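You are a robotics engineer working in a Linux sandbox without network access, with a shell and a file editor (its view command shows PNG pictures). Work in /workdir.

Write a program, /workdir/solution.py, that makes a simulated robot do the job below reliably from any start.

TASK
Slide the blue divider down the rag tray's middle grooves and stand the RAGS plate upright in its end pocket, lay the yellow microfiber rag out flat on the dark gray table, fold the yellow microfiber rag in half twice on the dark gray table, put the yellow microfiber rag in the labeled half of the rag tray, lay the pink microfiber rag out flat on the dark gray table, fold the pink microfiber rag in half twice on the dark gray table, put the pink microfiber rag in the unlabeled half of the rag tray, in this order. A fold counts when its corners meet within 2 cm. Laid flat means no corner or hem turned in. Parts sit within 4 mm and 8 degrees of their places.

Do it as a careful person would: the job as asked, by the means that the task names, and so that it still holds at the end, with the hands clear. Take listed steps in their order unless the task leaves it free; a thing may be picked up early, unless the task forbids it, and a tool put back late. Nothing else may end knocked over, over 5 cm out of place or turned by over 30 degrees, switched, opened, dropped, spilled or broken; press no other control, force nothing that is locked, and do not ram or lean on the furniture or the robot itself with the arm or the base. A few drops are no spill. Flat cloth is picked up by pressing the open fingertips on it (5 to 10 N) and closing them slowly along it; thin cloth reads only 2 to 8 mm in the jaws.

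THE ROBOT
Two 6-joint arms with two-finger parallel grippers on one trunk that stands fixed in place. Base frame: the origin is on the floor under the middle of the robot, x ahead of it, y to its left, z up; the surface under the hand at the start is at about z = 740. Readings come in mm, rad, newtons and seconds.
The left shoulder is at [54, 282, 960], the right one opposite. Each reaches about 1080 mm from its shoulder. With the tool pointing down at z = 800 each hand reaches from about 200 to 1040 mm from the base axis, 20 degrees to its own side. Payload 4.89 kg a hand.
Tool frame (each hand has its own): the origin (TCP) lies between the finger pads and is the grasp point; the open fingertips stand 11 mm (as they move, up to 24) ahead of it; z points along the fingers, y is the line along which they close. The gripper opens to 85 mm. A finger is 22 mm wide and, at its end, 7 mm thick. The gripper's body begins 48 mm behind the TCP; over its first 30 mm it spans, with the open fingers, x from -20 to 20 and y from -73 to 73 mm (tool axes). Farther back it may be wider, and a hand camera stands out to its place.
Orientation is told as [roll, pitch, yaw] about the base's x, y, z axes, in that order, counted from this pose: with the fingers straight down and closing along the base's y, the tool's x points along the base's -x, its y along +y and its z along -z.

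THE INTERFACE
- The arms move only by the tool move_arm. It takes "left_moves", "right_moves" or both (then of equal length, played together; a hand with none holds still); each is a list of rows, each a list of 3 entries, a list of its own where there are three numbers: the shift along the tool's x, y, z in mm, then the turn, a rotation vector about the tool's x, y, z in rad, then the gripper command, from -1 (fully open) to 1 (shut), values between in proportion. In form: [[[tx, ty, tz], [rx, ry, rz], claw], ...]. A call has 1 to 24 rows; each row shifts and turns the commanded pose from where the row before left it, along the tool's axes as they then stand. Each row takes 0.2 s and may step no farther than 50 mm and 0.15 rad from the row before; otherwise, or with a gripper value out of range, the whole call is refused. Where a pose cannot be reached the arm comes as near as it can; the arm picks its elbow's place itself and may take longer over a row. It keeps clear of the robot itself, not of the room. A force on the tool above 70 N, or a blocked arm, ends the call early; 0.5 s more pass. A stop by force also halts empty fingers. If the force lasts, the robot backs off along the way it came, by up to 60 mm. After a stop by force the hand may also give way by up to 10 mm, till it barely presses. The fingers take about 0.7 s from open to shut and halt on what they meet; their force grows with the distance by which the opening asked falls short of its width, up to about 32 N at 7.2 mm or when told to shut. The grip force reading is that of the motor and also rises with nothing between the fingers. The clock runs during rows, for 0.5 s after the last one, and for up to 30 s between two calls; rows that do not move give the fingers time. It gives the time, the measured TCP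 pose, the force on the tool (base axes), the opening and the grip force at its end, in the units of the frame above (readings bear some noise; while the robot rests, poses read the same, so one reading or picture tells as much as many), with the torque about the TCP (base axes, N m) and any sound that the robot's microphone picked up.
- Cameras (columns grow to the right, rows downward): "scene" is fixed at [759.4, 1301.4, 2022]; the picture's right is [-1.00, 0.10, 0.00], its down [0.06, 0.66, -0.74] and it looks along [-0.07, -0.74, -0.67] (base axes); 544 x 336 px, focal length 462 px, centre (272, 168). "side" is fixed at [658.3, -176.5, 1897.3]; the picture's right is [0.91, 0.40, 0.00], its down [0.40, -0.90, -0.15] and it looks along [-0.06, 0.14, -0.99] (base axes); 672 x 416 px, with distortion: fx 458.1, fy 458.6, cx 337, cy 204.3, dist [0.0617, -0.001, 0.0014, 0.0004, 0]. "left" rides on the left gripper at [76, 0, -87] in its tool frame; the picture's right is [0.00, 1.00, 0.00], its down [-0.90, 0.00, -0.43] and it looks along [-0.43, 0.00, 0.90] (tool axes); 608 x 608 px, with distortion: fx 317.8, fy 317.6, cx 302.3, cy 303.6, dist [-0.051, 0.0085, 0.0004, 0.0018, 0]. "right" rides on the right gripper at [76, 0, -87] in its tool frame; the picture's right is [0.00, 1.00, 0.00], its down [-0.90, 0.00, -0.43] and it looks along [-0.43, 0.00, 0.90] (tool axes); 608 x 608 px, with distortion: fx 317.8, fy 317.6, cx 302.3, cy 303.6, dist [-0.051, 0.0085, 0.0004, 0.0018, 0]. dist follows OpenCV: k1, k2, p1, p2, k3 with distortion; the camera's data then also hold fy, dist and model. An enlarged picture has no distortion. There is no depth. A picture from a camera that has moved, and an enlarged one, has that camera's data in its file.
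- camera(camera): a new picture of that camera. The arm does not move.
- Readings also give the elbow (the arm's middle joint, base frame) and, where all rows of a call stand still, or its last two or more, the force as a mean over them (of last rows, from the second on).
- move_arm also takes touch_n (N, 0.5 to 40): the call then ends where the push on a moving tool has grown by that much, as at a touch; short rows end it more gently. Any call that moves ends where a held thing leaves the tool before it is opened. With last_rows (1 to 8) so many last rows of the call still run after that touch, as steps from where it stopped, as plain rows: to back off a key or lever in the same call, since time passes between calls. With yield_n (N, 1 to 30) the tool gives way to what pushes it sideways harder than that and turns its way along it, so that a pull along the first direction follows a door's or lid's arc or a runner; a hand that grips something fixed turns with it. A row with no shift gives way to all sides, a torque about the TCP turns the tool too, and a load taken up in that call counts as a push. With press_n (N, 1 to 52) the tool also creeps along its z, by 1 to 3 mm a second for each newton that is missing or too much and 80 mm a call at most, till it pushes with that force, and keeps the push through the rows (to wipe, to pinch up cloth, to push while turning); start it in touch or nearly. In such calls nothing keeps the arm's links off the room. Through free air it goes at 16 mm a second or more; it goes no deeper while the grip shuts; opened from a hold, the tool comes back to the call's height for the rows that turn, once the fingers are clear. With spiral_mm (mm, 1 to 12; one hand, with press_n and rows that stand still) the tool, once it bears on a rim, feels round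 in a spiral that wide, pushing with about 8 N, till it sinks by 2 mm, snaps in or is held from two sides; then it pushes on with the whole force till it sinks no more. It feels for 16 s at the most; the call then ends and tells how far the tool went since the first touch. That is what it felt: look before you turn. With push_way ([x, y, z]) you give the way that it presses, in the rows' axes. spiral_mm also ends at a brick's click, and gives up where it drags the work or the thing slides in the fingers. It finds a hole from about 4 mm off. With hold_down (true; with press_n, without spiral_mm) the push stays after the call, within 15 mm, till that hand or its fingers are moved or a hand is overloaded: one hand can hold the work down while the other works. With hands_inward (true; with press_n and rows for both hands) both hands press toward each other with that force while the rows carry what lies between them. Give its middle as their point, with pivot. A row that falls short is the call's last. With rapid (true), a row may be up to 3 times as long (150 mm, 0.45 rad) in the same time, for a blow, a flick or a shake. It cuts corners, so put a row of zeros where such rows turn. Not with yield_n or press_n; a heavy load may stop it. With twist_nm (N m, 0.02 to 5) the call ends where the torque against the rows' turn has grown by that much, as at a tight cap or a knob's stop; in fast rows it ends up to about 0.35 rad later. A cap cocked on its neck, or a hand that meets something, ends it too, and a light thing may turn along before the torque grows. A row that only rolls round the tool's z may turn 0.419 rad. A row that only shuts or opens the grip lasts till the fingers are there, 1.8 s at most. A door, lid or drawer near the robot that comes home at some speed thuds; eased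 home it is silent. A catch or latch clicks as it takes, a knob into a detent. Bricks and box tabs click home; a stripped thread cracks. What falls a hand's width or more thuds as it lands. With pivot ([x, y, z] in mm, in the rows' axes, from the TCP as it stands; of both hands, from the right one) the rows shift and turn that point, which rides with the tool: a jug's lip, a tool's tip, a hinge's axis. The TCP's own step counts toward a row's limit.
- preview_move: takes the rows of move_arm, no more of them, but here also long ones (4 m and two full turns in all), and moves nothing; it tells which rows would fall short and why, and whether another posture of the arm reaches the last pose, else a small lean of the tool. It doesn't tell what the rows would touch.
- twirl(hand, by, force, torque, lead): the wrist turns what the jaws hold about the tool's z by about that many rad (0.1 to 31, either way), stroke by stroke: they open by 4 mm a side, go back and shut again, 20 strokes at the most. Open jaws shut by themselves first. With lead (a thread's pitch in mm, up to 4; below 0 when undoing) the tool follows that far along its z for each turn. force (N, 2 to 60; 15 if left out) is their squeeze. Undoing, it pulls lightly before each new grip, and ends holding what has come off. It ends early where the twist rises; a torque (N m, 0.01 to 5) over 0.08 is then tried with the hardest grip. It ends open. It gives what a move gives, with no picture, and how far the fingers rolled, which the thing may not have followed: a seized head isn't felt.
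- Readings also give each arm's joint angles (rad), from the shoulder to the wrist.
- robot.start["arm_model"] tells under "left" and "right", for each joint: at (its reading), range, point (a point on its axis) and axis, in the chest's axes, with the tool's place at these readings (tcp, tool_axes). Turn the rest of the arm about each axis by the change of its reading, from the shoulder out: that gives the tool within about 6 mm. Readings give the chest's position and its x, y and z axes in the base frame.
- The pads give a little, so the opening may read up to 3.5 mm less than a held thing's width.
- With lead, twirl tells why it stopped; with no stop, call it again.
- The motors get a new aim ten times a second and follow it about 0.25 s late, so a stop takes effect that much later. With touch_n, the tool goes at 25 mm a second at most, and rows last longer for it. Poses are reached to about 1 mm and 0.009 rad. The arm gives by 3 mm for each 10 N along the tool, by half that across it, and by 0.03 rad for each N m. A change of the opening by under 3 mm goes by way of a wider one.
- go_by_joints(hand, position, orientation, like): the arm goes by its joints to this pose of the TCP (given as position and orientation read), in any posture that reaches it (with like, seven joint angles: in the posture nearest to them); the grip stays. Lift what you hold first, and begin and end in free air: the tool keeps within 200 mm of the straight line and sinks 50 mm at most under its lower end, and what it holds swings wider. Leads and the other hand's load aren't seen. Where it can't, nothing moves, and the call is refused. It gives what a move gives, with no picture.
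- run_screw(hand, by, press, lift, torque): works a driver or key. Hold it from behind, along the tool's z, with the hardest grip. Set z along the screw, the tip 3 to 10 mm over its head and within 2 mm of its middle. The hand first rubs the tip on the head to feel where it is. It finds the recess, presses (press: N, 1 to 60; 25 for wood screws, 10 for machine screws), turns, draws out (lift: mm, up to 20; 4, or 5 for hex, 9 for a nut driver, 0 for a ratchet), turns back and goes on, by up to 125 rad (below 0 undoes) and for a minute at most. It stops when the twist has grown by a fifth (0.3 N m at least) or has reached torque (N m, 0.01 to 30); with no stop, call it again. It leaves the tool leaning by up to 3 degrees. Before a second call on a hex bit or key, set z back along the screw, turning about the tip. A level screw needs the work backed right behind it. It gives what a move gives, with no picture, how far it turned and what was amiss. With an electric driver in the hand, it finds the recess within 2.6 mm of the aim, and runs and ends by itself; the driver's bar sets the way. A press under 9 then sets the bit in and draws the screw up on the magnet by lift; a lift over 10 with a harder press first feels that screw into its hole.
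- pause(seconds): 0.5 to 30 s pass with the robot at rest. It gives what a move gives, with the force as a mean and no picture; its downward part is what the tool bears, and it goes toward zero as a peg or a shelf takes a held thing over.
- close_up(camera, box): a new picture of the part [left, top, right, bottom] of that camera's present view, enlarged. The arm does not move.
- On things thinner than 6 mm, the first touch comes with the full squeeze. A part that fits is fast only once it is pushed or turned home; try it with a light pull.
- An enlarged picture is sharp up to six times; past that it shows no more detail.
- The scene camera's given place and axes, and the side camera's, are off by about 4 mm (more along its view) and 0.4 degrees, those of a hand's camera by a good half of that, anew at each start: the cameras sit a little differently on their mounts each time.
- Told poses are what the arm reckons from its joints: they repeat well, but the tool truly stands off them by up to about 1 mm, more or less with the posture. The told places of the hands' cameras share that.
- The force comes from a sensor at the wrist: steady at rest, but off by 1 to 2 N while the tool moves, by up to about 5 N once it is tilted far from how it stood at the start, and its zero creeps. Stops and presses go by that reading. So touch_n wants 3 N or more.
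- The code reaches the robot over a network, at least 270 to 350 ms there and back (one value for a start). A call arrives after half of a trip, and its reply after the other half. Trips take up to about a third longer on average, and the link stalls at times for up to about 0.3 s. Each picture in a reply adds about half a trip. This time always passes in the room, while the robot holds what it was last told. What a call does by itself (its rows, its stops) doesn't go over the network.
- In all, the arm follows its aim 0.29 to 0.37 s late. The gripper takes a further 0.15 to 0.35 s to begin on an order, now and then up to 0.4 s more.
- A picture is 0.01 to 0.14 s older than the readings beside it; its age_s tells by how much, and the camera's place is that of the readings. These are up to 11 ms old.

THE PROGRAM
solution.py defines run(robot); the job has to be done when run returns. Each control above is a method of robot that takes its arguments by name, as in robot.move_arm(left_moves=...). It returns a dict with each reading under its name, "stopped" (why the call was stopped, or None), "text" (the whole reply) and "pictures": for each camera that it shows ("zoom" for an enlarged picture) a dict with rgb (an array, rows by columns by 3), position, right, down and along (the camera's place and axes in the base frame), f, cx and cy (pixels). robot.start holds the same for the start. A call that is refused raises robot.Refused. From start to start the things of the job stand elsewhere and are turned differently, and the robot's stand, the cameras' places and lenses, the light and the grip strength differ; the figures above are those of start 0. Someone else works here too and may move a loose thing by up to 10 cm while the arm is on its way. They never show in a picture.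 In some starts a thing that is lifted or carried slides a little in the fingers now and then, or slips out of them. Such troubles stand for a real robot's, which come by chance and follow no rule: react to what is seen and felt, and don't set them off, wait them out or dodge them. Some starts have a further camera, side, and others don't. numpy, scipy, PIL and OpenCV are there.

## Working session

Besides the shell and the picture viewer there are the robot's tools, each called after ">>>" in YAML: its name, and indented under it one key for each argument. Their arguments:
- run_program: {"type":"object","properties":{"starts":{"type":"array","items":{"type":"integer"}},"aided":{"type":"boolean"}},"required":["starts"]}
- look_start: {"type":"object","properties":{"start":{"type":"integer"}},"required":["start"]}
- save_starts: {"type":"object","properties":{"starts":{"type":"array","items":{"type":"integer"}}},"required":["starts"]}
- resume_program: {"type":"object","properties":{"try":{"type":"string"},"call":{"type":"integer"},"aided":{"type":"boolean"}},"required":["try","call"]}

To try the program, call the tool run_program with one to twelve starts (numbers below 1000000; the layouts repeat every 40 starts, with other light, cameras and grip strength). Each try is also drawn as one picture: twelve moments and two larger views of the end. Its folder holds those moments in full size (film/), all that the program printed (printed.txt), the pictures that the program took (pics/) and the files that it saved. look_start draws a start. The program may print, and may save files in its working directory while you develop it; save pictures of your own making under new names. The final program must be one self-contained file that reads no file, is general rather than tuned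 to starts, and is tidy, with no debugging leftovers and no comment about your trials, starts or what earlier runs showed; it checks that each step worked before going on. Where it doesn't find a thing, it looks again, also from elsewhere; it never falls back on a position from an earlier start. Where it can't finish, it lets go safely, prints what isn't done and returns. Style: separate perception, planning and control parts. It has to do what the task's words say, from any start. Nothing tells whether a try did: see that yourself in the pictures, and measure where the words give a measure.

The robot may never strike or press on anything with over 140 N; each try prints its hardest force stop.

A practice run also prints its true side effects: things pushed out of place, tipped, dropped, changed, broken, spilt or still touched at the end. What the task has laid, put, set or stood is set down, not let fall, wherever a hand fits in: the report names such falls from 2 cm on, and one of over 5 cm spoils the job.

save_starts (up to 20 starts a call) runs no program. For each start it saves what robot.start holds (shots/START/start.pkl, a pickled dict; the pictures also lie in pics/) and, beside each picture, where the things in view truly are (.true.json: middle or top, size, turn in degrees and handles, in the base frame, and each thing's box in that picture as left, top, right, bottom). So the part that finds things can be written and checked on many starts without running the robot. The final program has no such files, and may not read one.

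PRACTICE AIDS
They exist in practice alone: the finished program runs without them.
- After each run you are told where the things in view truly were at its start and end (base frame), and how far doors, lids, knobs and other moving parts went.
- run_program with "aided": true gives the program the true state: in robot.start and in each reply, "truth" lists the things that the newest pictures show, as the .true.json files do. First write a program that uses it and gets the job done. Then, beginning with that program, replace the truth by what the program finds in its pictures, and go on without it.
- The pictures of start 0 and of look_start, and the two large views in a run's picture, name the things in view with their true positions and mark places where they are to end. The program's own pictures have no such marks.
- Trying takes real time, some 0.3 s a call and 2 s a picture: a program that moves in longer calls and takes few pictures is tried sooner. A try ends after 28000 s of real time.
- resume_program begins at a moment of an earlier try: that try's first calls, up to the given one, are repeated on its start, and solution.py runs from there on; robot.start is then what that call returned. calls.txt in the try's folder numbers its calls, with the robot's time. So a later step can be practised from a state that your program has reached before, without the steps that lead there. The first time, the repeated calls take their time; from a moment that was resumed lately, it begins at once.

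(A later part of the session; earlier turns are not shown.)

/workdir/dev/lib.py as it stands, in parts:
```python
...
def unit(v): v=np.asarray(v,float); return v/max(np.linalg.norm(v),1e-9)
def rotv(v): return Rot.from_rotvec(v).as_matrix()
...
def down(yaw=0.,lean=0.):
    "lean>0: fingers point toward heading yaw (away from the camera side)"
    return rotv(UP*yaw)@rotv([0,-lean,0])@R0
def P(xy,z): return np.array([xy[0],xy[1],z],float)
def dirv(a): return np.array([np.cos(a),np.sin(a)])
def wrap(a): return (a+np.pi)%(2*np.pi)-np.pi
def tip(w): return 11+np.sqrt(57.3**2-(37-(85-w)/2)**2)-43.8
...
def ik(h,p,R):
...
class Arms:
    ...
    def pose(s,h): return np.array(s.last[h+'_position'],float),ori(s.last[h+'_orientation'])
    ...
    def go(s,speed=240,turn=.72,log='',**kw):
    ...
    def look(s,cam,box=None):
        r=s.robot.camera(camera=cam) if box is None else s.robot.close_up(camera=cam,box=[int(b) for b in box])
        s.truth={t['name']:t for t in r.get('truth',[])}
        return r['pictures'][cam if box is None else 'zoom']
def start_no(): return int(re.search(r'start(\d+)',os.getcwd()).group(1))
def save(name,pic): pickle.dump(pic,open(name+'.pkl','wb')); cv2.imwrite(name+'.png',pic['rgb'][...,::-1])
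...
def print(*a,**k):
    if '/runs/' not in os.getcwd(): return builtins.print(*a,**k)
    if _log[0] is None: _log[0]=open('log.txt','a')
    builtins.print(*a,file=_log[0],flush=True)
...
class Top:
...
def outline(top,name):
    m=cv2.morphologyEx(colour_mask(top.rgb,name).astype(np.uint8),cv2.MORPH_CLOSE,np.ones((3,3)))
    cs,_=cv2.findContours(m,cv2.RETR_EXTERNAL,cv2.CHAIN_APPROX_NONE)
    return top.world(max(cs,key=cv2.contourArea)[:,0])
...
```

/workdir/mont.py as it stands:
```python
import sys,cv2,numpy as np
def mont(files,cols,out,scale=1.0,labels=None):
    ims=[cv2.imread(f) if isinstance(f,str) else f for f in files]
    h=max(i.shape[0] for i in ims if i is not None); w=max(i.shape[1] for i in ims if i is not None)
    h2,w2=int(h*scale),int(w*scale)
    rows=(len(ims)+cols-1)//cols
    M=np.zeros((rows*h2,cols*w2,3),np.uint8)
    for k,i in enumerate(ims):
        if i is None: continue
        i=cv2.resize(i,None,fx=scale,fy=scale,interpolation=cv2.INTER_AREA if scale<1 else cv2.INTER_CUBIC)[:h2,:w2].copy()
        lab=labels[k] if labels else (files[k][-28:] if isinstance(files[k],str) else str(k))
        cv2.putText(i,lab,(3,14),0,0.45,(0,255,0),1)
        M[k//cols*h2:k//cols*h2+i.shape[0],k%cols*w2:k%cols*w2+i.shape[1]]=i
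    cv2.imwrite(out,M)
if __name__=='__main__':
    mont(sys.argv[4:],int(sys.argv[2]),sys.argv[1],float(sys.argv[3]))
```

```bash
cd /workdir/dev; cat >> lib.py <<'E'
def perp(v): return np.array([-v[1],v[0]])
def ang(v): return np.arctan2(v[1],v[0])
def jaw(h,d,prefer=0.):
    "yaw with the closing axis along d, nearest to prefer"
    y=ang(d)+np.pi/2; return prefer+wrap(2*(y-prefer))/2
def reachable(h,xy,z,yaw,lean0=0.):
    best=None
    for l in np.arange(0,.8,.05):
        for sg in(1,-1):
            R=down(yaw,sg*l); m=ik(h,P(xy,z),R)['reach']
            if m>18: return R,sg*l
    return down(yaw),0.
def tcp_for(xy,R,w,gap=0.):
    "TCP that puts the middle of the fingertips over xy, their lowest edge gap above the table"
    return P(xy,740+gap+11*abs(R[2,0]))-R[:,2]*tip(w)
def rect(c,yaw,a,b): u=dirv(yaw); return np.array([c[:2]+i*a/2*u+j*b/2*perp(u) for i,j in((1,1),(-1,1),(-1,-1),(1,-1))])
def poly_gap(a,b):
    g=-1e9
    for p,q in((a,b),(b,a)):
        for i in range(len(p)):
            n=perp(unit(p[i-1]-p[i])); n=n*np.sign(n@(p[i]-p.mean(0))); g=max(g,(q@n).min()-p[i]@n)
    return g
E
cat > ../solution.py <<'E'
import sys; sys.path.insert(0,'/workdir/dev')
from lib import *
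from lib import print
Y='yellow microfiber rag'; K='pink microfiber rag'
def run(robot):
    A=Arms(robot); n=start_no()
    T={t['name']:t for t in robot.start['truth']}
    tab=np.array(T['dark gray table']['top']); xf=tab[0]-289; xb=xf+578; yl=tab[1]+605
    dv=T['tray divider']; hold=rect((np.array(dv['centre'])+T['label plate']['centre'])/2,np.radians(dv['yaw']),210,75)
    tray=rect(np.array(T['rag tray']['centre']),np.radians(T['rag tray']['yaw']),196,393)
    yc=next(y for y in np.arange(100,600,10) if min(poly_gap(rect(np.array([xf+175,y]),0,300,300),o) for o in(hold,tray))>35)
    C=np.array([xf+175,yc]); print('spot',C)
    def pinch(g,w=48,F=9,off=3):
        pre={};fin={};Rs={}
        for h,(q,d,prefer) in g.items():
            yaw=jaw(h,d,prefer); m=q+d*(w/2-off); R,l=reachable(h,m,765,yaw); print(h,'yaw',yaw,'lean',l)
            pre[h]=[(tcp_for(m,R,w,70),R,w),(tcp_for(m,R,w,5),)]; fin[h]=[(None,None,w,2),(tcp_for(m+d*w/2,R,w,5),None,0,5)]
        A.go(**pre,log='down',turn=1.5,speed=300)
        A.go(**fin,press_n=F,log='pinch')
    def top(name,c,rag=Y):
        A.go(left=[(P(A.p['left'],max(900,A.p['left'][2])),),(P(c+[10,0],1020),down(0),85)],right=[(P(A.p['right'],max(900,A.p['right'][2])),),([c[0]-50,c[1]-330,1020],down(0),85)],speed=500,turn=2,log='view')
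        pic=A.look('left',[100,0,505,405]); save(name,pic); t=A.truth[rag]; oc=np.array(t['own_corners'])
        print('TOP',n,name,t['lies_open'],t['top_z'],t['own_corners'],[round(np.linalg.norm(oc[i]-oc[i-1])) for i in range(4)]); return pic,oc
    # park
    c=np.array(T[K]['centre'][:2],float); R,l=reachable('left',c,765,0)
    A.go(left=[(P(c,900),R,70),(tcp_for(c,R,70,14),)],right=([450,-250,1000],down(0),85),speed=300,turn=1.5)
    A.go(left=[(A.p['left']+[3,0,12],None,0,4),(P(c,950),)],log='grab')
    s=np.array([xb-115,yl-130]); R,l=reachable('left',s,900,0)
    A.go(left=[(P(s,950),R),(P(s,800),),(P(s,798),None,70,3),(P(s,900),)],log='park')
    pic,oc=top('a',np.array(T[Y]['centre'][:2]))
    t=Top(pic,oc.mean(0),250); o=outline(t,'y'); g={}
    for h,k in(('right',2),('left',3)):
        q=oc[k,:2]; i=np.argmin(np.linalg.norm(o-q,axis=1)); e=[unit(o[(i+s*25)%len(o)]-o[(i+s*4)%len(o)]) for s in(1,-1)]
        g[h]=(q,unit(e[0]+e[1]),0.)
    pinch(g)
    # turn so that the inner fingers face inward and back
    goal={}
    inw=[np.pi/2,np.pi/4][n%2]
    for h,sg in(('left',1),('right',-1)):
        d=g[h][1]; y0=jaw(h,d,0); dn=-np.array([np.cos(inw),sg*np.sin(inw)]); goal[h]=y0+wrap(ang(dn)-ang(d)); print(h,'yaw goal',goal[h])
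    x0=xf+60
    A.go(**{h:[(P(A.p[h],900),),(P([x0,yc+sg*100],1100),down(goal[h]))] for h,sg in(('left',1),('right',-1))},log='lift')
    save('b',A.look('left'))
    r=A.go(**{h:[(P([x0,yc+sg*160],1100),None,None,12)] for h,sg in(('left',1),('right',-1))},touch_n=3,log='spread')
    A.last=r=robot.pause(seconds=.5); print('D',n,A.pose('left')[0][1]-A.pose('right')[0][1],r['left_ft_force'],r['right_ft_force'],r['left_gripper_width'],r['right_gripper_width'])
    save('c',A.look('scene')); print(A.truth.get(Y))
    D=(A.p['left'][1]-A.p['right'][1])/2-4; way={}; rel={}
    for h,sg in(('left',1),('right',-1)):
        y=yc+sg*D; R,l=reachable(h,[xf+320,y+sg*20],765,goal[h]); dn=-np.array([np.cos(inw),sg*np.sin(inw)]); e=np.array([xf+290,y])
        way[h]=[([xf-40,y,1080],),([xf-40,y,990],),([xf+100,y,880],),([xf+220,y,800],R),(tcp_for(e,R,0,4),)]
        rel[h]=[(tcp_for(e-dn*24,R,48,4),None,48,4),(tcp_for(e-dn*24,R,48,4),None,48,2),(tcp_for(e-dn*30,R,48,60),)]
    A.go(**way,speed=180,log='lay'); A.go(**rel,log='release')
    pic,oc=top('d',C)
    if A.truth[Y]['lies_open']<.85: return
    far=sorted(oc[np.argsort(oc[:,0])[2:],:2],key=lambda p:p[1]); near=sorted(oc[np.argsort(oc[:,0])[:2],:2],key=lambda p:p[1])
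    v=unit(far[1]-far[0]); u=unit(near[0]+near[1]-far[0]-far[1]); ins=[20,40][n//2%2]; w=45
    g={'right':(far[0]+v*ins,u,1.5),'left':(far[1]-v*ins,u,-1.5)}; pinch(g,w=w)
    tgt={'right':near[0]+v*ins,'left':near[1]-v*ins}; way={};rel={}; pitch=[0,.6,.6][n%3]
    for h in g:
        a=g[h][0]+u*(w-3); b=tgt[h]-u*(w-3); R=A.R[h]; Rv=down(jaw(h,u,g[h][2])); Re=rotv(P(perp(u),0)*pitch)@Rv
        way[h]=[(tcp_for(a+(b-a)*f,Q,0,z),Q) for f,z,Q in((.1,45,R),(.35,80,Rv),(.65,80,Re),(.9,40,Re),(1,10,Re))]
        rel[h]=[(tcp_for(b+u*20,Re,45,14),None,45,4),(tcp_for(b+u*50,Re,45,50),)]
    A.go(**way,speed=150,log='fold'); save('e',A.look('left')); print(A.truth.get(Y)); A.go(**rel,log='release')
    pic,oc=top('f',C)
    ys=np.argsort(oc[:,1]); Lc=oc[ys[2:],:2].mean(0); Rc=oc[ys[:2],:2].mean(0); v=unit(Rc-Lc); u=perp(v)
    off=[60,35][n//2%2]
    pinch({'left':(Lc+u*off,v,0.)},w=w); a=Lc+u*off+v*(w-3); b=Rc+u*off-v*(w-3); Rv=A.R['left']; Re=rotv(P(perp(v),0)*pitch)@Rv
    A.go(left=[(tcp_for(a+(b-a)*f,Q,0,z),Q) for f,z,Q in((.1,45,Rv),(.35,80,Rv),(.65,80,Re),(.9,40,Re),(1,14,Re))],right=([450,-300,1000],),speed=150,log='fold2')
    save('g',A.look('left')); print(A.truth.get(Y))
    A.go(left=[(tcp_for(b+v*20,Re,45,18),None,45,4),(tcp_for(b+v*50,Re,45,50),)],log='release')
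    pic,oc=top('h',C)
E
```

```text
(no output)
```

>>> run_program:
  starts: [0,1,2,3,5,9,10,11]
  aided: true

```text
start 0: the program ran to its end; ended at 70 s after 30 calls; force stops 0; side effects: none; picture: runs/005_start0/film.png
truly, at the start (base frame, mm): rag tray middle [617.0, -273.0, 765.0], turned -9.0 degrees; tray divider middle [838.0, 7.0, 775.0], turned -99.0 degrees; label plate middle [794.0, 13.0, 775.0], turned -99.0 degrees; yellow microfiber rag middle [556.0, 321.0, 761.0], its own corners [[596.0, 382.0, 741.0], [510.0, 313.0, 748.0], [464.0, 215.0, 741.0], [642.0, 342.0, 744.0]], 31% lying open; dark gray table top [700.0, -5.0, 740.0], turned -90.0 degrees; labeled half of the rag tray top [602.0, -363.0, 743.0], turned -9.0 degrees; pink microfiber rag middle [807.0, 263.0, 764.0], its own corners [[825.0, 380.0, 741.0], [810.0, 277.0, 741.0], [911.0, 203.0, 761.0], [759.0, 257.0, 741.0]], 27% lying open; unlabeled half of the rag tray top [634.0, -174.0, 743.0], turned -9.0 degrees; divider holder middle [816.0, 10.0, 754.0], turned -99.0 degrees
truly, at the end (base frame, mm): rag tray middle [617.0, -273.0, 765.0], turned -9.0 degrees; tray divider middle [838.0, 7.0, 775.0], turned -99.0 degrees; label plate middle [794.0, 13.0, 775.0], turned -99.0 degrees; yellow microfiber rag middle [509.0, 63.0, 749.0], its own corners [[431.0, 57.0, 757.0], [448.0, -2.0, 741.0], [471.0, -6.0, 758.0], [503.0, 29.0, 778.0]], 22% lying open; dark gray table top [700.0, -5.0, 740.0], turned -90.0 degrees; labeled half of the rag tray top [602.0, -363.0, 743.0], turned -9.0 degrees; pink microfiber rag middle [806.0, 260.0, 755.0], its own corners [[842.0, 378.0, 741.0], [810.0, 275.0, 741.0], [913.0, 201.0, 746.0], [765.0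, 255.0, 741.0]], 29% lying open; unlabeled half of the rag tray top [634.0, -174.0, 743.0], turned -9.0 degrees; divider holder middle [816.0, 10.0, 754.0], turned -99.0 degrees

start 1: the program ran to its end; ended at 69 s after 30 calls; force stops 0; side effects: none; picture: runs/005_start1/film.png
truly, at the start (base frame, mm): rag tray middle [753.0, -412.0, 765.0], turned -83.0 degrees; tray divider middle [877.0, -129.0, 775.0], turned -71.0 degrees; label plate middle [836.0, -143.0, 775.0], turned -71.0 degrees; yellow microfiber rag middle [533.0, 157.0, 759.0], its own corners [[533.0, 233.0, 741.0], [498.0, 135.0, 743.0], [546.0, 9.0, 741.0], [589.0, 225.0, 743.0]], 30% lying open; dark gray table top [700.0, -105.0, 740.0], turned -90.0 degrees; labeled half of the rag tray top [662.0, -423.0, 743.0], turned -83.0 degrees; pink microfiber rag middle [757.0, 266.0, 761.0], its own corners [[822.0, 342.0, 741.0], [768.0, 272.0, 741.0], [840.0, 173.0, 741.0], [665.0, 192.0, 745.0]], 26% lying open; unlabeled half of the rag tray top [853.0, -400.0, 743.0], turned -83.0 degrees
truly, at the end (base frame, mm): rag tray middle [753.0, -412.0, 765.0], turned -83.0 degrees; tray divider middle [877.0, -129.0, 775.0], turned -71.0 degrees; label plate middle [836.0, -143.0, 775.0], turned -71.0 degrees; yellow microfiber rag middle [480.0, 26.0, 749.0], its own corners [[475.0, 102.0, 770.0], [416.0, -43.0, 746.0], [450.0, -54.0, 745.0], [438.0, -37.0, 749.0]], 23% lying open; dark gray table top [700.0, -105.0, 740.0], turned -90.0 degrees; labeled half of the rag tray top [662.0, -423.0, 743.0], turned -83.0 degrees; pink microfiber rag middle [774.0, 283.0, 755.0], its own corners [[840.0, 360.0, 741.0], [797.0, 286.0, 741.0], [840.0, 168.0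, 741.0], [661.0, 223.0, 744.0]], 28% lying open; unlabeled half of the rag tray top [853.0, -400.0, 743.0], turned -83.0 degrees; divider holder middle [857.0, -136.0, 754.0], turned -71.0 degrees

start 2: the program ran to its end; ended at 69 s after 30 calls; force stops 0; side effects: none; picture: runs/005_start2/film.png
truly, at the start (base frame, mm): rag tray middle [715.0, -385.0, 765.0], turned -33.0 degrees; tray divider middle [869.0, -21.0, 775.0], turned -83.0 degrees; label plate middle [825.0, -26.0, 775.0], turned -83.0 degrees; yellow microfiber rag middle [539.0, 327.0, 760.0], its own corners [[536.0, 416.0, 741.0], [493.0, 324.0, 741.0], [516.0, 176.0, 741.0], [589.0, 387.0, 742.0]], 30% lying open; dark gray table top [700.0, -5.0, 740.0], turned -90.0 degrees; labeled half of the rag tray top [665.0, -462.0, 743.0], turned -33.0 degrees; pink microfiber rag middle [835.0, 343.0, 762.0], its own corners [[784.0, 451.0, 741.0], [821.0, 342.0, 741.0], [956.0, 310.0, 745.0], [775.0, 317.0, 741.0]], 24% lying open; unlabeled half of the rag tray top [769.0, -300.0, 743.0], turned -33.0 degrees
truly, at the end (base frame, mm): rag tray middle [715.0, -385.0, 765.0], turned -33.0 degrees; tray divider middle [869.0, -21.0, 775.0], turned -83.0 degrees; label plate middle [825.0, -26.0, 775.0], turned -83.0 degrees; yellow microfiber rag middle [477.0, 20.0, 745.0], its own corners [[406.0, -32.0, 760.0], [411.0, -53.0, 741.0], [459.0, -61.0, 744.0], [460.0, -39.0, 759.0]], 27% lying open; dark gray table top [700.0, -5.0, 740.0], turned -90.0 degrees; labeled half of the rag tray top [665.0, -462.0, 743.0], turned -33.0 degrees; pink microfiber rag middle [875.0, 473.0, 767.0], its own corners [[888.0, 514.0, 741.0], [872.0, 427.0, 741.0],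 [960.0, 474.0, 741.0], [811.0, 439.0, 741.0]], 16% lying open; unlabeled half of the rag tray top [769.0, -300.0, 743.0], turned -33.0 degrees; divider holder middle [847.0, -24.0, 754.0], turned -83.0 degrees

start 3: the program ran to its end; ended at 74 s after 30 calls; force stops 0; side effects: none; picture: runs/005_start3/film.png
truly, at the start (base frame, mm): rag tray middle [766.0, -413.0, 765.0], turned 83.0 degrees; tray divider middle [908.0, -7.0, 775.0], turned -86.0 degrees; label plate middle [864.0, -10.0, 775.0], turned -86.0 degrees; yellow microfiber rag middle [617.0, 240.0, 758.0], its own corners [[654.0, 318.0, 741.0], [562.0, 261.0, 741.0], [574.0, 95.0, 741.0], [688.0, 288.0, 741.0]], 31% lying open; dark gray table top [800.0, -55.0, 740.0], turned -90.0 degrees; labeled half of the rag tray top [856.0, -424.0, 743.0], turned 83.0 degrees; pink microfiber rag middle [847.0, 234.0, 764.0], its own corners [[825.0, 339.0, 741.0], [861.0, 236.0, 741.0], [950.0, 196.0, 741.0], [761.0, 220.0, 741.0]], 23% lying open; unlabeled half of the rag tray top [666.0, -400.0, 743.0], turned 83.0 degrees; divider holder middle [886.0, -8.0, 754.0], turned -86.0 degrees
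truly, at the end (base frame, mm): rag tray middle [766.0, -413.0, 765.0], turned 83.0 degrees; tray divider middle [908.0, -7.0, 775.0], turned -86.0 degrees; label plate middle [864.0, -10.0, 775.0], turned -86.0 degrees; yellow microfiber rag middle [592.0, 208.0, 749.0], its own corners [[535.0, 177.0, 786.0], [514.0, 149.0, 741.0], [602.0, 135.0, 745.0], [593.0, 151.0, 766.0]], 24% lying open; dark gray table top [800.0, -55.0, 740.0], turned -90.0 degrees; labeled half of the rag tray top [856.0, -424.0, 743.0], turned 83.0 degrees; pink microfiber rag middle [979.0, 425.0, 765.0], its own corners [[1058.0, 499.0, 748.0], [1011.0, 430.0, 741.0], [1066.0, 393.0, 741.0], [923.0, 437.0, 741.0]], 19% lying open; unlabeled half of the rag tray top [666.0, -400.0, 743.0], turned 83.0 degrees; divider holder middle [886.0, -8.0, 754.0], turned -86.0 degrees

start 5: the program ran to its end; ended at 67 s after 30 calls; force stops 0; side effects: none; picture: runs/005_start5/film.png
truly, at the start (base frame, mm): rag tray middle [577.0, -434.0, 765.0], turned -10.0 degrees; tray divider middle [821.0, -219.0, 775.0], turned -91.0 degrees; label plate middle [777.0, -218.0, 775.0], turned -91.0 degrees; yellow microfiber rag middle [505.0, 171.0, 756.0], its own corners [[546.0, 241.0, 741.0], [463.0, 176.0, 763.0], [439.0, 50.0, 743.0], [585.0, 208.0, 742.0]], 29% lying open; dark gray table top [700.0, -155.0, 740.0], turned -90.0 degrees; labeled half of the rag tray top [562.0, -524.0, 743.0], turned -10.0 degrees; pink microfiber rag middle [788.0, 116.0, 763.0], its own corners [[846.0, 201.0, 741.0], [790.0, 142.0, 741.0], [868.0, 11.0, 754.0], [722.0, 134.0, 741.0]], 30% lying open; unlabeled half of the rag tray top [594.0, -335.0, 743.0], turned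 -10.0 degrees; divider holder middle [799.0, -219.0, 754.0], turned -91.0 degrees
truly, at the end (base frame, mm): rag tray middle [577.0, -434.0, 765.0], turned -10.0 degrees; tray divider middle [821.0, -219.0, 775.0], turned -91.0 degrees; label plate middle [777.0, -218.0, 775.0], turned -91.0 degrees; yellow microfiber rag middle [480.0, 22.0, 749.0], its own corners [[419.0, 65.0, 770.0], [429.0, -48.0, 741.0], [401.0, -33.0, 746.0], [469.0, -17.0, 759.0]], 24% lying open; dark gray table top [700.0, -155.0, 740.0], turned -90.0 degrees; labeled half of the rag tray top [562.0, -524.0, 743.0], turned -10.0 degrees; pink microfiber rag middle [786.0, 116.0, 757.0], its own corners [[842.0, 209.0, 741.0], [797.0, 140.0, 741.0], [870.0, 15.0, 741.0], [717.0, 124.0, 741.0]], 30% lying open; unlabeled half of the rag tray top [594.0, -335.0, 743.0], turned -10.0 degrees; divider holder middle [799.0, -219.0, 754.0], turned -91.0 degrees

start 9: the program ran to its end; ended at 69 s after 30 calls; force stops 0; side effects: none; picture: runs/005_start9/film.png
truly, at the start (base frame, mm): rag tray middle [669.0, -468.0, 765.0], turned -10.0 degrees; tray divider middle [738.0, -119.0, 775.0], turned -75.0 degrees; label plate middle [695.0, -131.0, 775.0], turned -75.0 degrees; yellow microfiber rag middle [529.0, 298.0, 756.0], its own corners [[520.0, 374.0, 741.0], [487.0, 282.0, 741.0], [580.0, 147.0, 741.0], [563.0, 379.0, 742.0]], 33% lying open; dark gray table top [650.0, -55.0, 740.0], turned -90.0 degrees; labeled half of the rag tray top [654.0, -558.0, 743.0], turned -10.0 degrees; pink microfiber rag middle [746.0, 198.0, 762.0], its own corners [[785.0, 298.0, 741.0], [743.0, 197.0, 741.0], [828.0, 130.0, 741.0], [640.0, 183.0, 743.0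]], 26% lying open; unlabeled half of the rag tray top [685.0, -369.0, 743.0], turned -10.0 degrees; divider holder middle [717.0, -125.0, 754.0], turned -75.0 degrees
truly, at the end (base frame, mm): rag tray middle [669.0, -468.0, 765.0], turned -10.0 degrees; tray divider middle [738.0, -119.0, 775.0], turned -75.0 degrees; label plate middle [695.0, -131.0, 775.0], turned -75.0 degrees; yellow microfiber rag middle [436.0, 125.0, 748.0], its own corners [[376.0, 202.0, 744.0], [388.0, 41.0, 741.0], [378.0, 41.0, 756.0], [413.0, 57.0, 748.0]], 30% lying open; dark gray table top [650.0, -55.0, 740.0], turned -90.0 degrees; labeled half of the rag tray top [654.0, -558.0, 743.0], turned -10.0 degrees; pink microfiber rag middle [746.0, 198.0, 760.0], its own corners [[789.0, 302.0, 741.0], [742.0, 197.0, 741.0], [834.0, 142.0, 744.0], [642.0, 173.0, 743.0]], 26% lying open; unlabeled half of the rag tray top [685.0, -369.0, 743.0], turned -10.0 degrees; divider holder middle [717.0, -125.0, 754.0], turned -75.0 degrees

start 10: the program ran to its end; ended at 69 s after 30 calls; force stops 0; side effects: none; picture: runs/005_start10/film.png
truly, at the start (base frame, mm): rag tray middle [723.0, -376.0, 765.0], turned 5.0 degrees; tray divider middle [957.0, -251.0, 775.0], turned -114.0 degrees; label plate middle [917.0, -233.0, 775.0], turned -114.0 degrees; yellow microfiber rag middle [704.0, 215.0, 760.0], its own corners [[717.0, 301.0, 741.0], [674.0, 205.0, 741.0], [678.0, 98.0, 754.0], [763.0, 289.0, 741.0]], 29% lying open; dark gray table top [850.0, -105.0, 740.0], turned -90.0 degrees; labeled half of the rag tray top [731.0, -467.0, 743.0], turned 5.0 degrees; pink microfiber rag middle [927.0, 273.0, 761.0], its own corners [[877.0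, 375.0, 741.0], [915.0, 268.0, 741.0], [1039.0, 235.0, 741.0], [862.0, 240.0, 741.0]], 25% lying open; unlabeled half of the rag tray top [714.0, -276.0, 743.0], turned 5.0 degrees; divider holder middle [937.0, -242.0, 754.0], turned -114.0 degrees
truly, at the end (base frame, mm): rag tray middle [723.0, -376.0, 765.0], turned 5.0 degrees; tray divider middle [957.0, -251.0, 775.0], turned -114.0 degrees; label plate middle [917.0, -233.0, 775.0], turned -114.0 degrees; yellow microfiber rag middle [625.0, 69.0, 749.0], its own corners [[536.0, 182.0, 737.0], [568.0, -26.0, 750.0], [602.0, -21.0, 753.0], [619.0, -9.0, 771.0]], 32% lying open; dark gray table top [850.0, -105.0, 740.0], turned -90.0 degrees; labeled half of the rag tray top [731.0, -467.0, 743.0], turned 5.0 degrees; pink microfiber rag middle [930.0, 273.0, 757.0], its own corners [[880.0, 385.0, 741.0], [916.0, 264.0, 741.0], [1040.0, 233.0, 741.0], [856.0, 244.0, 741.0]], 25% lying open; unlabeled half of the rag tray top [714.0, -276.0, 743.0], turned 5.0 degrees; divider holder middle [937.0, -242.0, 754.0], turned -114.0 degrees

start 11: the program ran to its end; ended at 39 s after 16 calls; force stops 0; side effects: none; picture: runs/005_start11/film.png
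truly, at the start (base frame, mm): rag tray middle [617.0, -420.0, 765.0], turned 71.0 degrees; tray divider middle [739.0, -38.0, 775.0], turned -89.0 degrees; label plate middle [695.0, -38.0, 775.0], turned -89.0 degrees; yellow microfiber rag middle [460.0, 293.0, 761.0], its own corners [[497.0, 359.0, 741.0], [416.0, 307.0, 741.0], [405.0, 154.0, 741.0], [534.0, 340.0, 741.0]], 29% lying open; dark gray table top [650.0, -55.0, 740.0], turned -90.0 degrees; labeled half of the rag tray top [703.0, -449.0, 743.0], turned 71.0 degrees; pink microfiber rag middle [716.0, 227.0, 764.0], its own corners [[681.0, 354.0, 741.0], [710.0, 241.0, 741.0], [831.0, 200.0, 741.0], [670.0, 201.0, 741.0]], 24% lying open; unlabeled half of the rag tray top [522.0, -387.0, 743.0], turned 71.0 degrees
truly, at the end (base frame, mm): rag tray middle [617.0, -420.0, 765.0], turned 71.0 degrees; tray divider middle [739.0, -38.0, 775.0], turned -89.0 degrees; label plate middle [695.0, -38.0, 775.0], turned -89.0 degrees; yellow microfiber rag middle [559.0, 289.0, 744.0], its own corners [[475.0, 467.0, 742.0], [398.0, 182.0, 745.0], [675.0, 129.0, 746.0], [664.0, 399.0, 741.0]], 81% lying open; dark gray table top [650.0, -55.0, 740.0], turned -90.0 degrees; labeled half of the rag tray top [703.0, -449.0, 743.0], turned 71.0 degrees; pink microfiber rag middle [717.0, 225.0, 759.0], its own corners [[705.0, 351.0, 741.0], [712.0, 241.0, 741.0], [832.0, 200.0, 741.0], [670.0, 208.0, 745.0]], 24% lying open; unlabeled half of the rag tray top [522.0, -387.0, 743.0], turned 71.0 degrees; divider holder middle [717.0, -38.0, 754.0], turned -89.0 degrees
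```

```bash
cd /workdir; cat runs/005*/log.txt | grep "^TOP\|^D " | grep -v " a " | tr -d ' ' | sed 's/\.0//g'; python3 mont.py v/a.png 8 0.4 $(for n in a b d e f h; do for s in 0 1 2 3 5 9 10 11; do echo runs/005_start$s/$n.png; done; done) 2>/dev/null
```

```text
D0215.9[0.5,-1.6,0][0,2.2,-0.1]2.92.9
TOP0d0.95760[[449,291,749],[447,-4,741],[725,0,743],[714,259,749]][267,295,278,259]
TOP0f0.46763[[444,289,750],[449,2,742],[476,-2,759],[517,270,753]][75,287,32,275]
TOP0h0.22781[[431,57,757],[448,-2,741],[471,-6,758],[503,29,778]][80,63,29,51]
D1245.5[-0.2,-1,0.2][-0.3,1.5,-0.6]2.82
TOP1d0.97752[[434,253,743],[439,-40,747],[722,-41,741],[715,233,752]][282,293,283,274]
TOP1f0.46768[[409,261,743],[417,-27,746],[451,-36,745],[478,244,754]][72,288,35,281]
TOP1h0.23775[[475,102,770],[416,-43,746],[450,-54,745],[438,-37,749]][145,158,36,21]
D10228.7[0,-2.5,0.5][0.5,2.2,0]2.92
TOP10d0.98759[[597,278,750],[586,-13,750],[873,-25,741],[859,244,743]][264,291,287,269]
TOP10f0.48767[[560,281,750],[569,-8,750],[606,-2,751],[629,263,748]][71,289,37,266]
TOP10h0.32781[[536,182,737],[568,-26,750],[602,-21,753],[619,-9,771]][211,211,34,28]
D11250.50000000000003[-0.2,-0.3,-0.1][0.3,-0.1,0.1]2.92.9
TOP11d0.81769[[475,467,742],[398,182,745],[675,129,746],[664,399,741]][201,295,282,270]
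D2234[0,0.2,0.2][0.2,-0.5,0.1]3.12.4
TOP2d0.98752[[440,261,744],[435,-33,741],[722,-40,741],[725,242,741]][286,294,287,282]
TOP2f0.51757[[419,267,744],[407,-23,741],[452,-30,745],[470,257,746]][52,290,46,288]
TOP2h0.27762[[406,-32,760],[411,-53,741],[459,-61,744],[460,-39,759]][54,29,49,27]
D3249.8[-0.1,-1.1,-0.8][0.1,1.2,0.4]2.82
TOP3d0.98752[[537,430,747],[540,139,741],[820,134,741],[805,403,741]][269,291,280,269]
TOP3f0.45765[[539,431,748],[514,151,741],[597,139,745],[593,421,744]][55,281,84,282]
TOP3h0.24786[[535,177,786],[514,149,741],[602,135,745],[593,151,766]][67,57,89,28]
D5236[0.4,-1.1,-0.6][-0.5,1.2,0.6]2.92.9
TOP5d0.95759[[441,251,742],[448,-46,741],[726,-27,747],[715,224,741]][275,297,279,251]
TOP5f0.48768[[395,254,742],[431,-36,741],[420,-20,752],[469,219,752]][82,292,22,244]
TOP5h0.24780[[419,65,770],[429,-48,741],[401,-33,746],[469,-17,759]][97,117,32,71]
D9251.2[1,-2.2,0.6][-1,1.2,0.2]2.72.3
TOP9d0.99754[[385,332,743],[381,39,741],[670,31,741],[658,297,741]][275,293,289,266]
TOP9f0.46760[[373,333,743],[389,43,741],[391,42,751],[430,321,753]][59,290,10,282]
TOP9h0.3775[[376,202,744],[388,41,741],[378,41,756],[413,57,748]][150,161,18,39]
```

View /workdir/v/a.png

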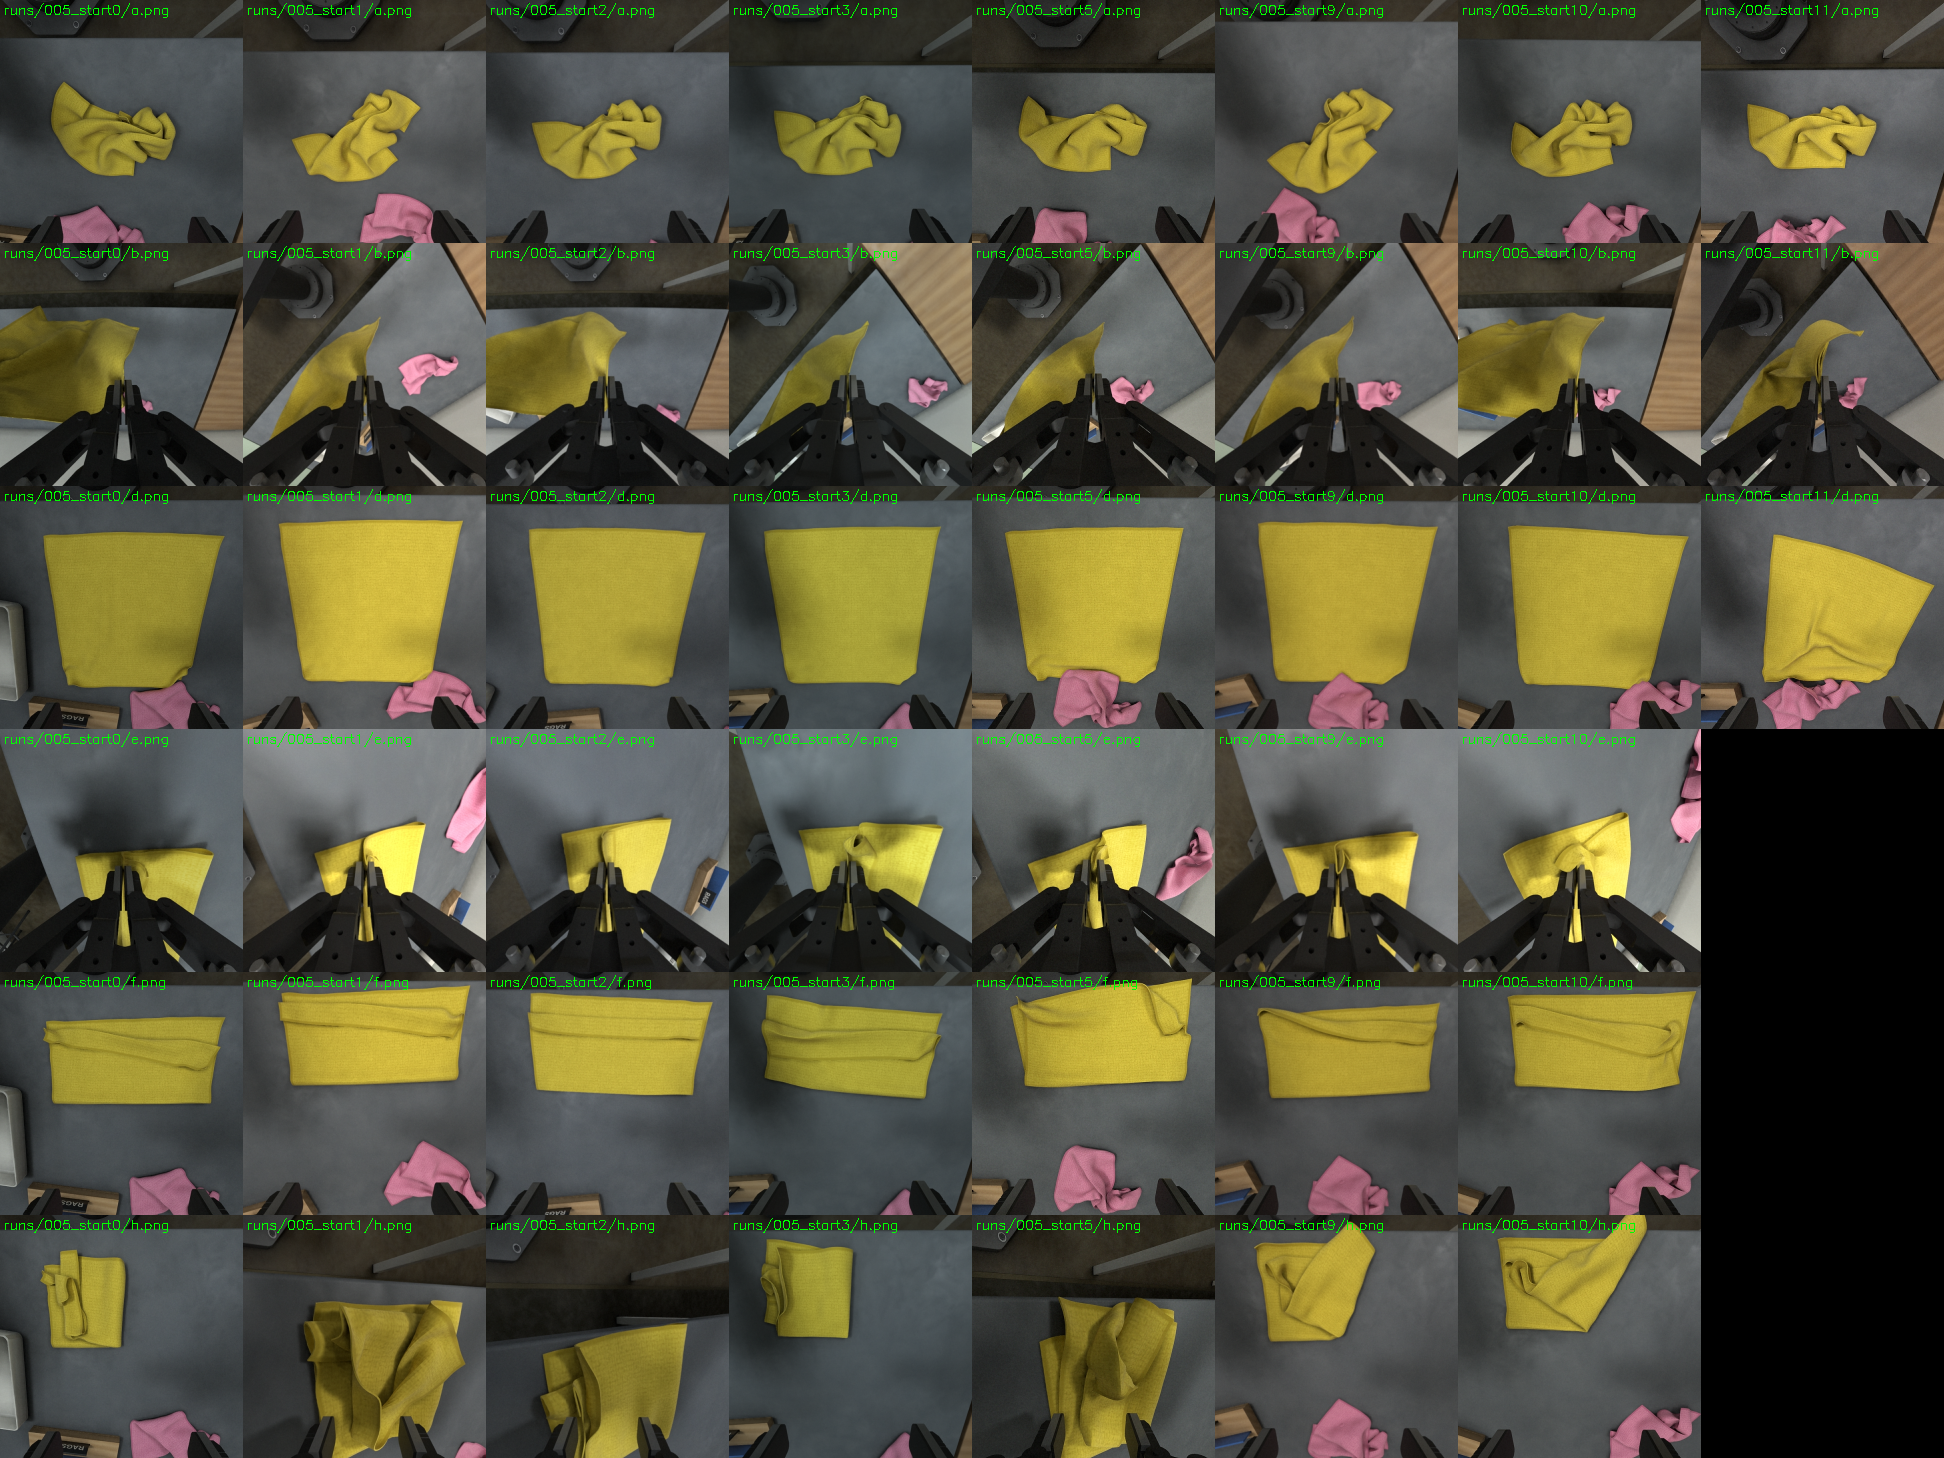

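```bash
cd /workdir; python3 - <<'E'
import sys; sys.path.insert(0,'dev')
from lib import *
from mont import mont
ims=[];L=[]
for s in (0,1,2,3,5,9):
    i=cv2.imread(f'runs/005_start{s}/d.png'); ims.append(cv2.resize(i[400:540,90:530],None,fx=2,fy=2,interpolation=cv2.INTER_CUBIC)); L.append(str(s))
for s in (0,2):
    i=cv2.imread(f'runs/005_start{s}/f.png'); ims.append(cv2.resize(i[70:210,90:530],None,fx=2,fy=2,interpolation=cv2.INTER_CUBIC)); L.append(str(s))
for s in (0,2,3,9):
    i=cv2.imread(f'runs/005_start{s}/e.png'); ims.append(cv2.resize(i[240:380,90:530],None,fx=2,fy=2,interpolation=cv2.INTER_CUBIC)); L.append(str(s))
mont(ims,2,'v/a.png',1,L)
E
cut -c1-230 runs/005_start1/log.txt | grep -v "^{" | tail -32; grep "stopped" runs/005_start11/log.txt | cut -c1-300
```

```text
left yaw -0.012161493600132633 lean 0.0
[16.4 +3.7 real 4] down n=7 r [555.9, 28.1, 766.0] F[0.4, 1.0, -0.1] w48.4 l [588.3, 204.7, 766.8] F[-0.6, 1.0, 0.5] w48.4
[19.4 +3.0 real 7] pinch n=7 r [568.7, 49.3, 765.6] F[-0.6, -1.8, 11.9] w3.6 l [588.8, 180.1, 765.4] F[-0.8, 2.7, 8.3] w2.8
left yaw goal -0.7853981633974483
right yaw goal 0.7853981633974483
   resync right [-0.3 -0.5 -2.6]
[22.7 +3.3 real 12] lift n=12 l [470.2, 200.0, 1097.8] F[-0.4, 0.6, -1.0] w2.8 r [470.7, -0.5, 1097.4] F[0.8, 0.1, -0.8] w2.0
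[25.4 +2.7 real 6] spread n=12 l [470.2, 223.1, 1097.9] F[-0.3, -0.8, 0.2] w2.8 r [470.6, -22.6, 1098.2] F[-0.2, 2.1, -0.6] w2.0 stopped in row 7 (right hand): the force on the tool changed by as much as was asked; the commanded p
D 1 245.5 [-0.2, -1.0, 0.2] [-0.3, 1.5, -0.6] 2.8 2.0
[31.9 +5.2 real 16] lay n=19 l [701.3, 219.6, 768.6] F[-0.3, 0.4, -0.1] w2.8 r [701.1, -18.8, 768.3] F[-0.4, 0.3, 0.8] w2.0
[34.5 +2.6 real 7] release n=8 l [722.6, 240.8, 821.8] F[0.0, 0.4, -0.4] w48.4 r [722.5, -40.2, 821.6] F[0.6, -0.3, -1.1] w48.4
[37.1 +2.6 real 2] view n=4 l [596.6, 100.3, 1020.0] F[-0.7, 1.1, 0.4] w85.1 r [536.9, -229.8, 1020.1] F[0.1, 0.3, -0.2] w85.1
TOP 1 d 0.97 752.0 [[434.0, 253.0, 743.0], [439.0, -40.0, 747.0], [722.0, -41.0, 741.0], [715.0, 233.0, 752.0]] [282, 293, 283, 274]
right yaw 1.5335794767114255 lean 0.0
left yaw -1.6080131768783676 lean 0.0
[41.0 +3.9 real 4] down n=8 r [702.5, -19.4, 767.2] F[0.7, 0.3, -0.2] w45.6 l [697.1, 213.7, 767.5] F[-0.5, -0.1, 0.0] w45.1
[43.9 +2.9 real 10] pinch n=7 r [681.3, -19.2, 765.9] F[1.2, -0.3, 9.6] w2.5 l [674.5, 214.8, 766.5] F[0.6, 0.0, 11.4] w3.9
[47.9 +4.0 real 14] fold n=15 r [466.5, -20.3, 769.3] F[1.0, 5.3, 0.1] w2.5 l [462.8, 230.9, 770.1] F[-0.1, -3.4, -1.1] w3.1
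[51.1 +3.2 real 6] release n=5 r [418.1, -20.0, 806.1] F[1.5, -0.2, -0.6] w45.6 l [415.1, 234.8, 807.4] F[-0.5, 1.9, -2.4] w45.1
[54.1 +3.0 real 2] view n=6 l [595.6, 101.3, 1018.9] F[-0.5, 0.4, 0.2] w85.1 r [536.4, -230.2, 1018.3] F[0.7, 1.0, 0.0] w85.1
TOP 1 f 0.46 768.0 [[409.0, 261.0, 743.0], [417.0, -27.0, 746.0], [451.0, -36.0, 745.0], [478.0, 244.0, 754.0]] [72, 288, 35, 281]
left yaw -0.03343823604419116 lean 0.0
[57.7 +3.6 real 3] down n=7 l [503.2, 231.5, 765.5] F[-0.5, 0.2, -0.5] w45.1
[60.8 +3.1 real 7] pinch n=7 l [504.1, 209.2, 766.3] F[0.0, 1.8, 12.0] w3.1
[65.2 +4.4 real 14] fold2 n=17 l [495.5, -4.2, 772.3] F[-1.1, 2.6, 1.0] w2.8 r [450.8, -300.2, 997.9] F[0.2, 0.3, -0.1] w85.1
   resync left [  1.   11.1 -11.6]
[67.6 +2.4 real 5] release n=5 l [494.3, -42.8, 796.5] F[-0.9, 2.1, -0.6] w45.1 left hand out of reach, approached as far as the arm can: row 5 (row 5: the arm would meet the other arm; short by 15.0 mm and 0.0 rad)
   resync left [-101.8 -142.8 -222.6]
   resync R left [ 0.602  0.011 -0.028]
   resync right [-85.2 -70.1 -22. ]
[68.7 +1.1 real 2] view n=5 l [494.2, -42.8, 797.4] F[0.0, 1.9, -0.6] w45.1 r [450.8, -300.1, 998.0] F[0.8, -0.1, 0.0] w85.1 left hand out of reach, approached as far as the arm can: row 1 (row 1: the arm would meet the other arm;
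TOP 1 h 0.23 775.0 [[475.0, 102.0, 770.0], [416.0, -43.0, 746.0], [450.0, -54.0, 745.0], [438.0, -37.0, 749.0]] [145, 158, 36, 21]
[26.8 +2.8 real 5] spread n=12 l [420.8, 385.3, 1099.8] F[-0.7, -0.3, 0.1] w3.3 r [420.8, 134.6, 1099.0] F[0.2, -0.2, 0.4] w2.9 stopped in row 7 (left hand): the force on the tool changed by as much as was asked; the commanded pose now lies on the row's line, as far along as the tool got
```

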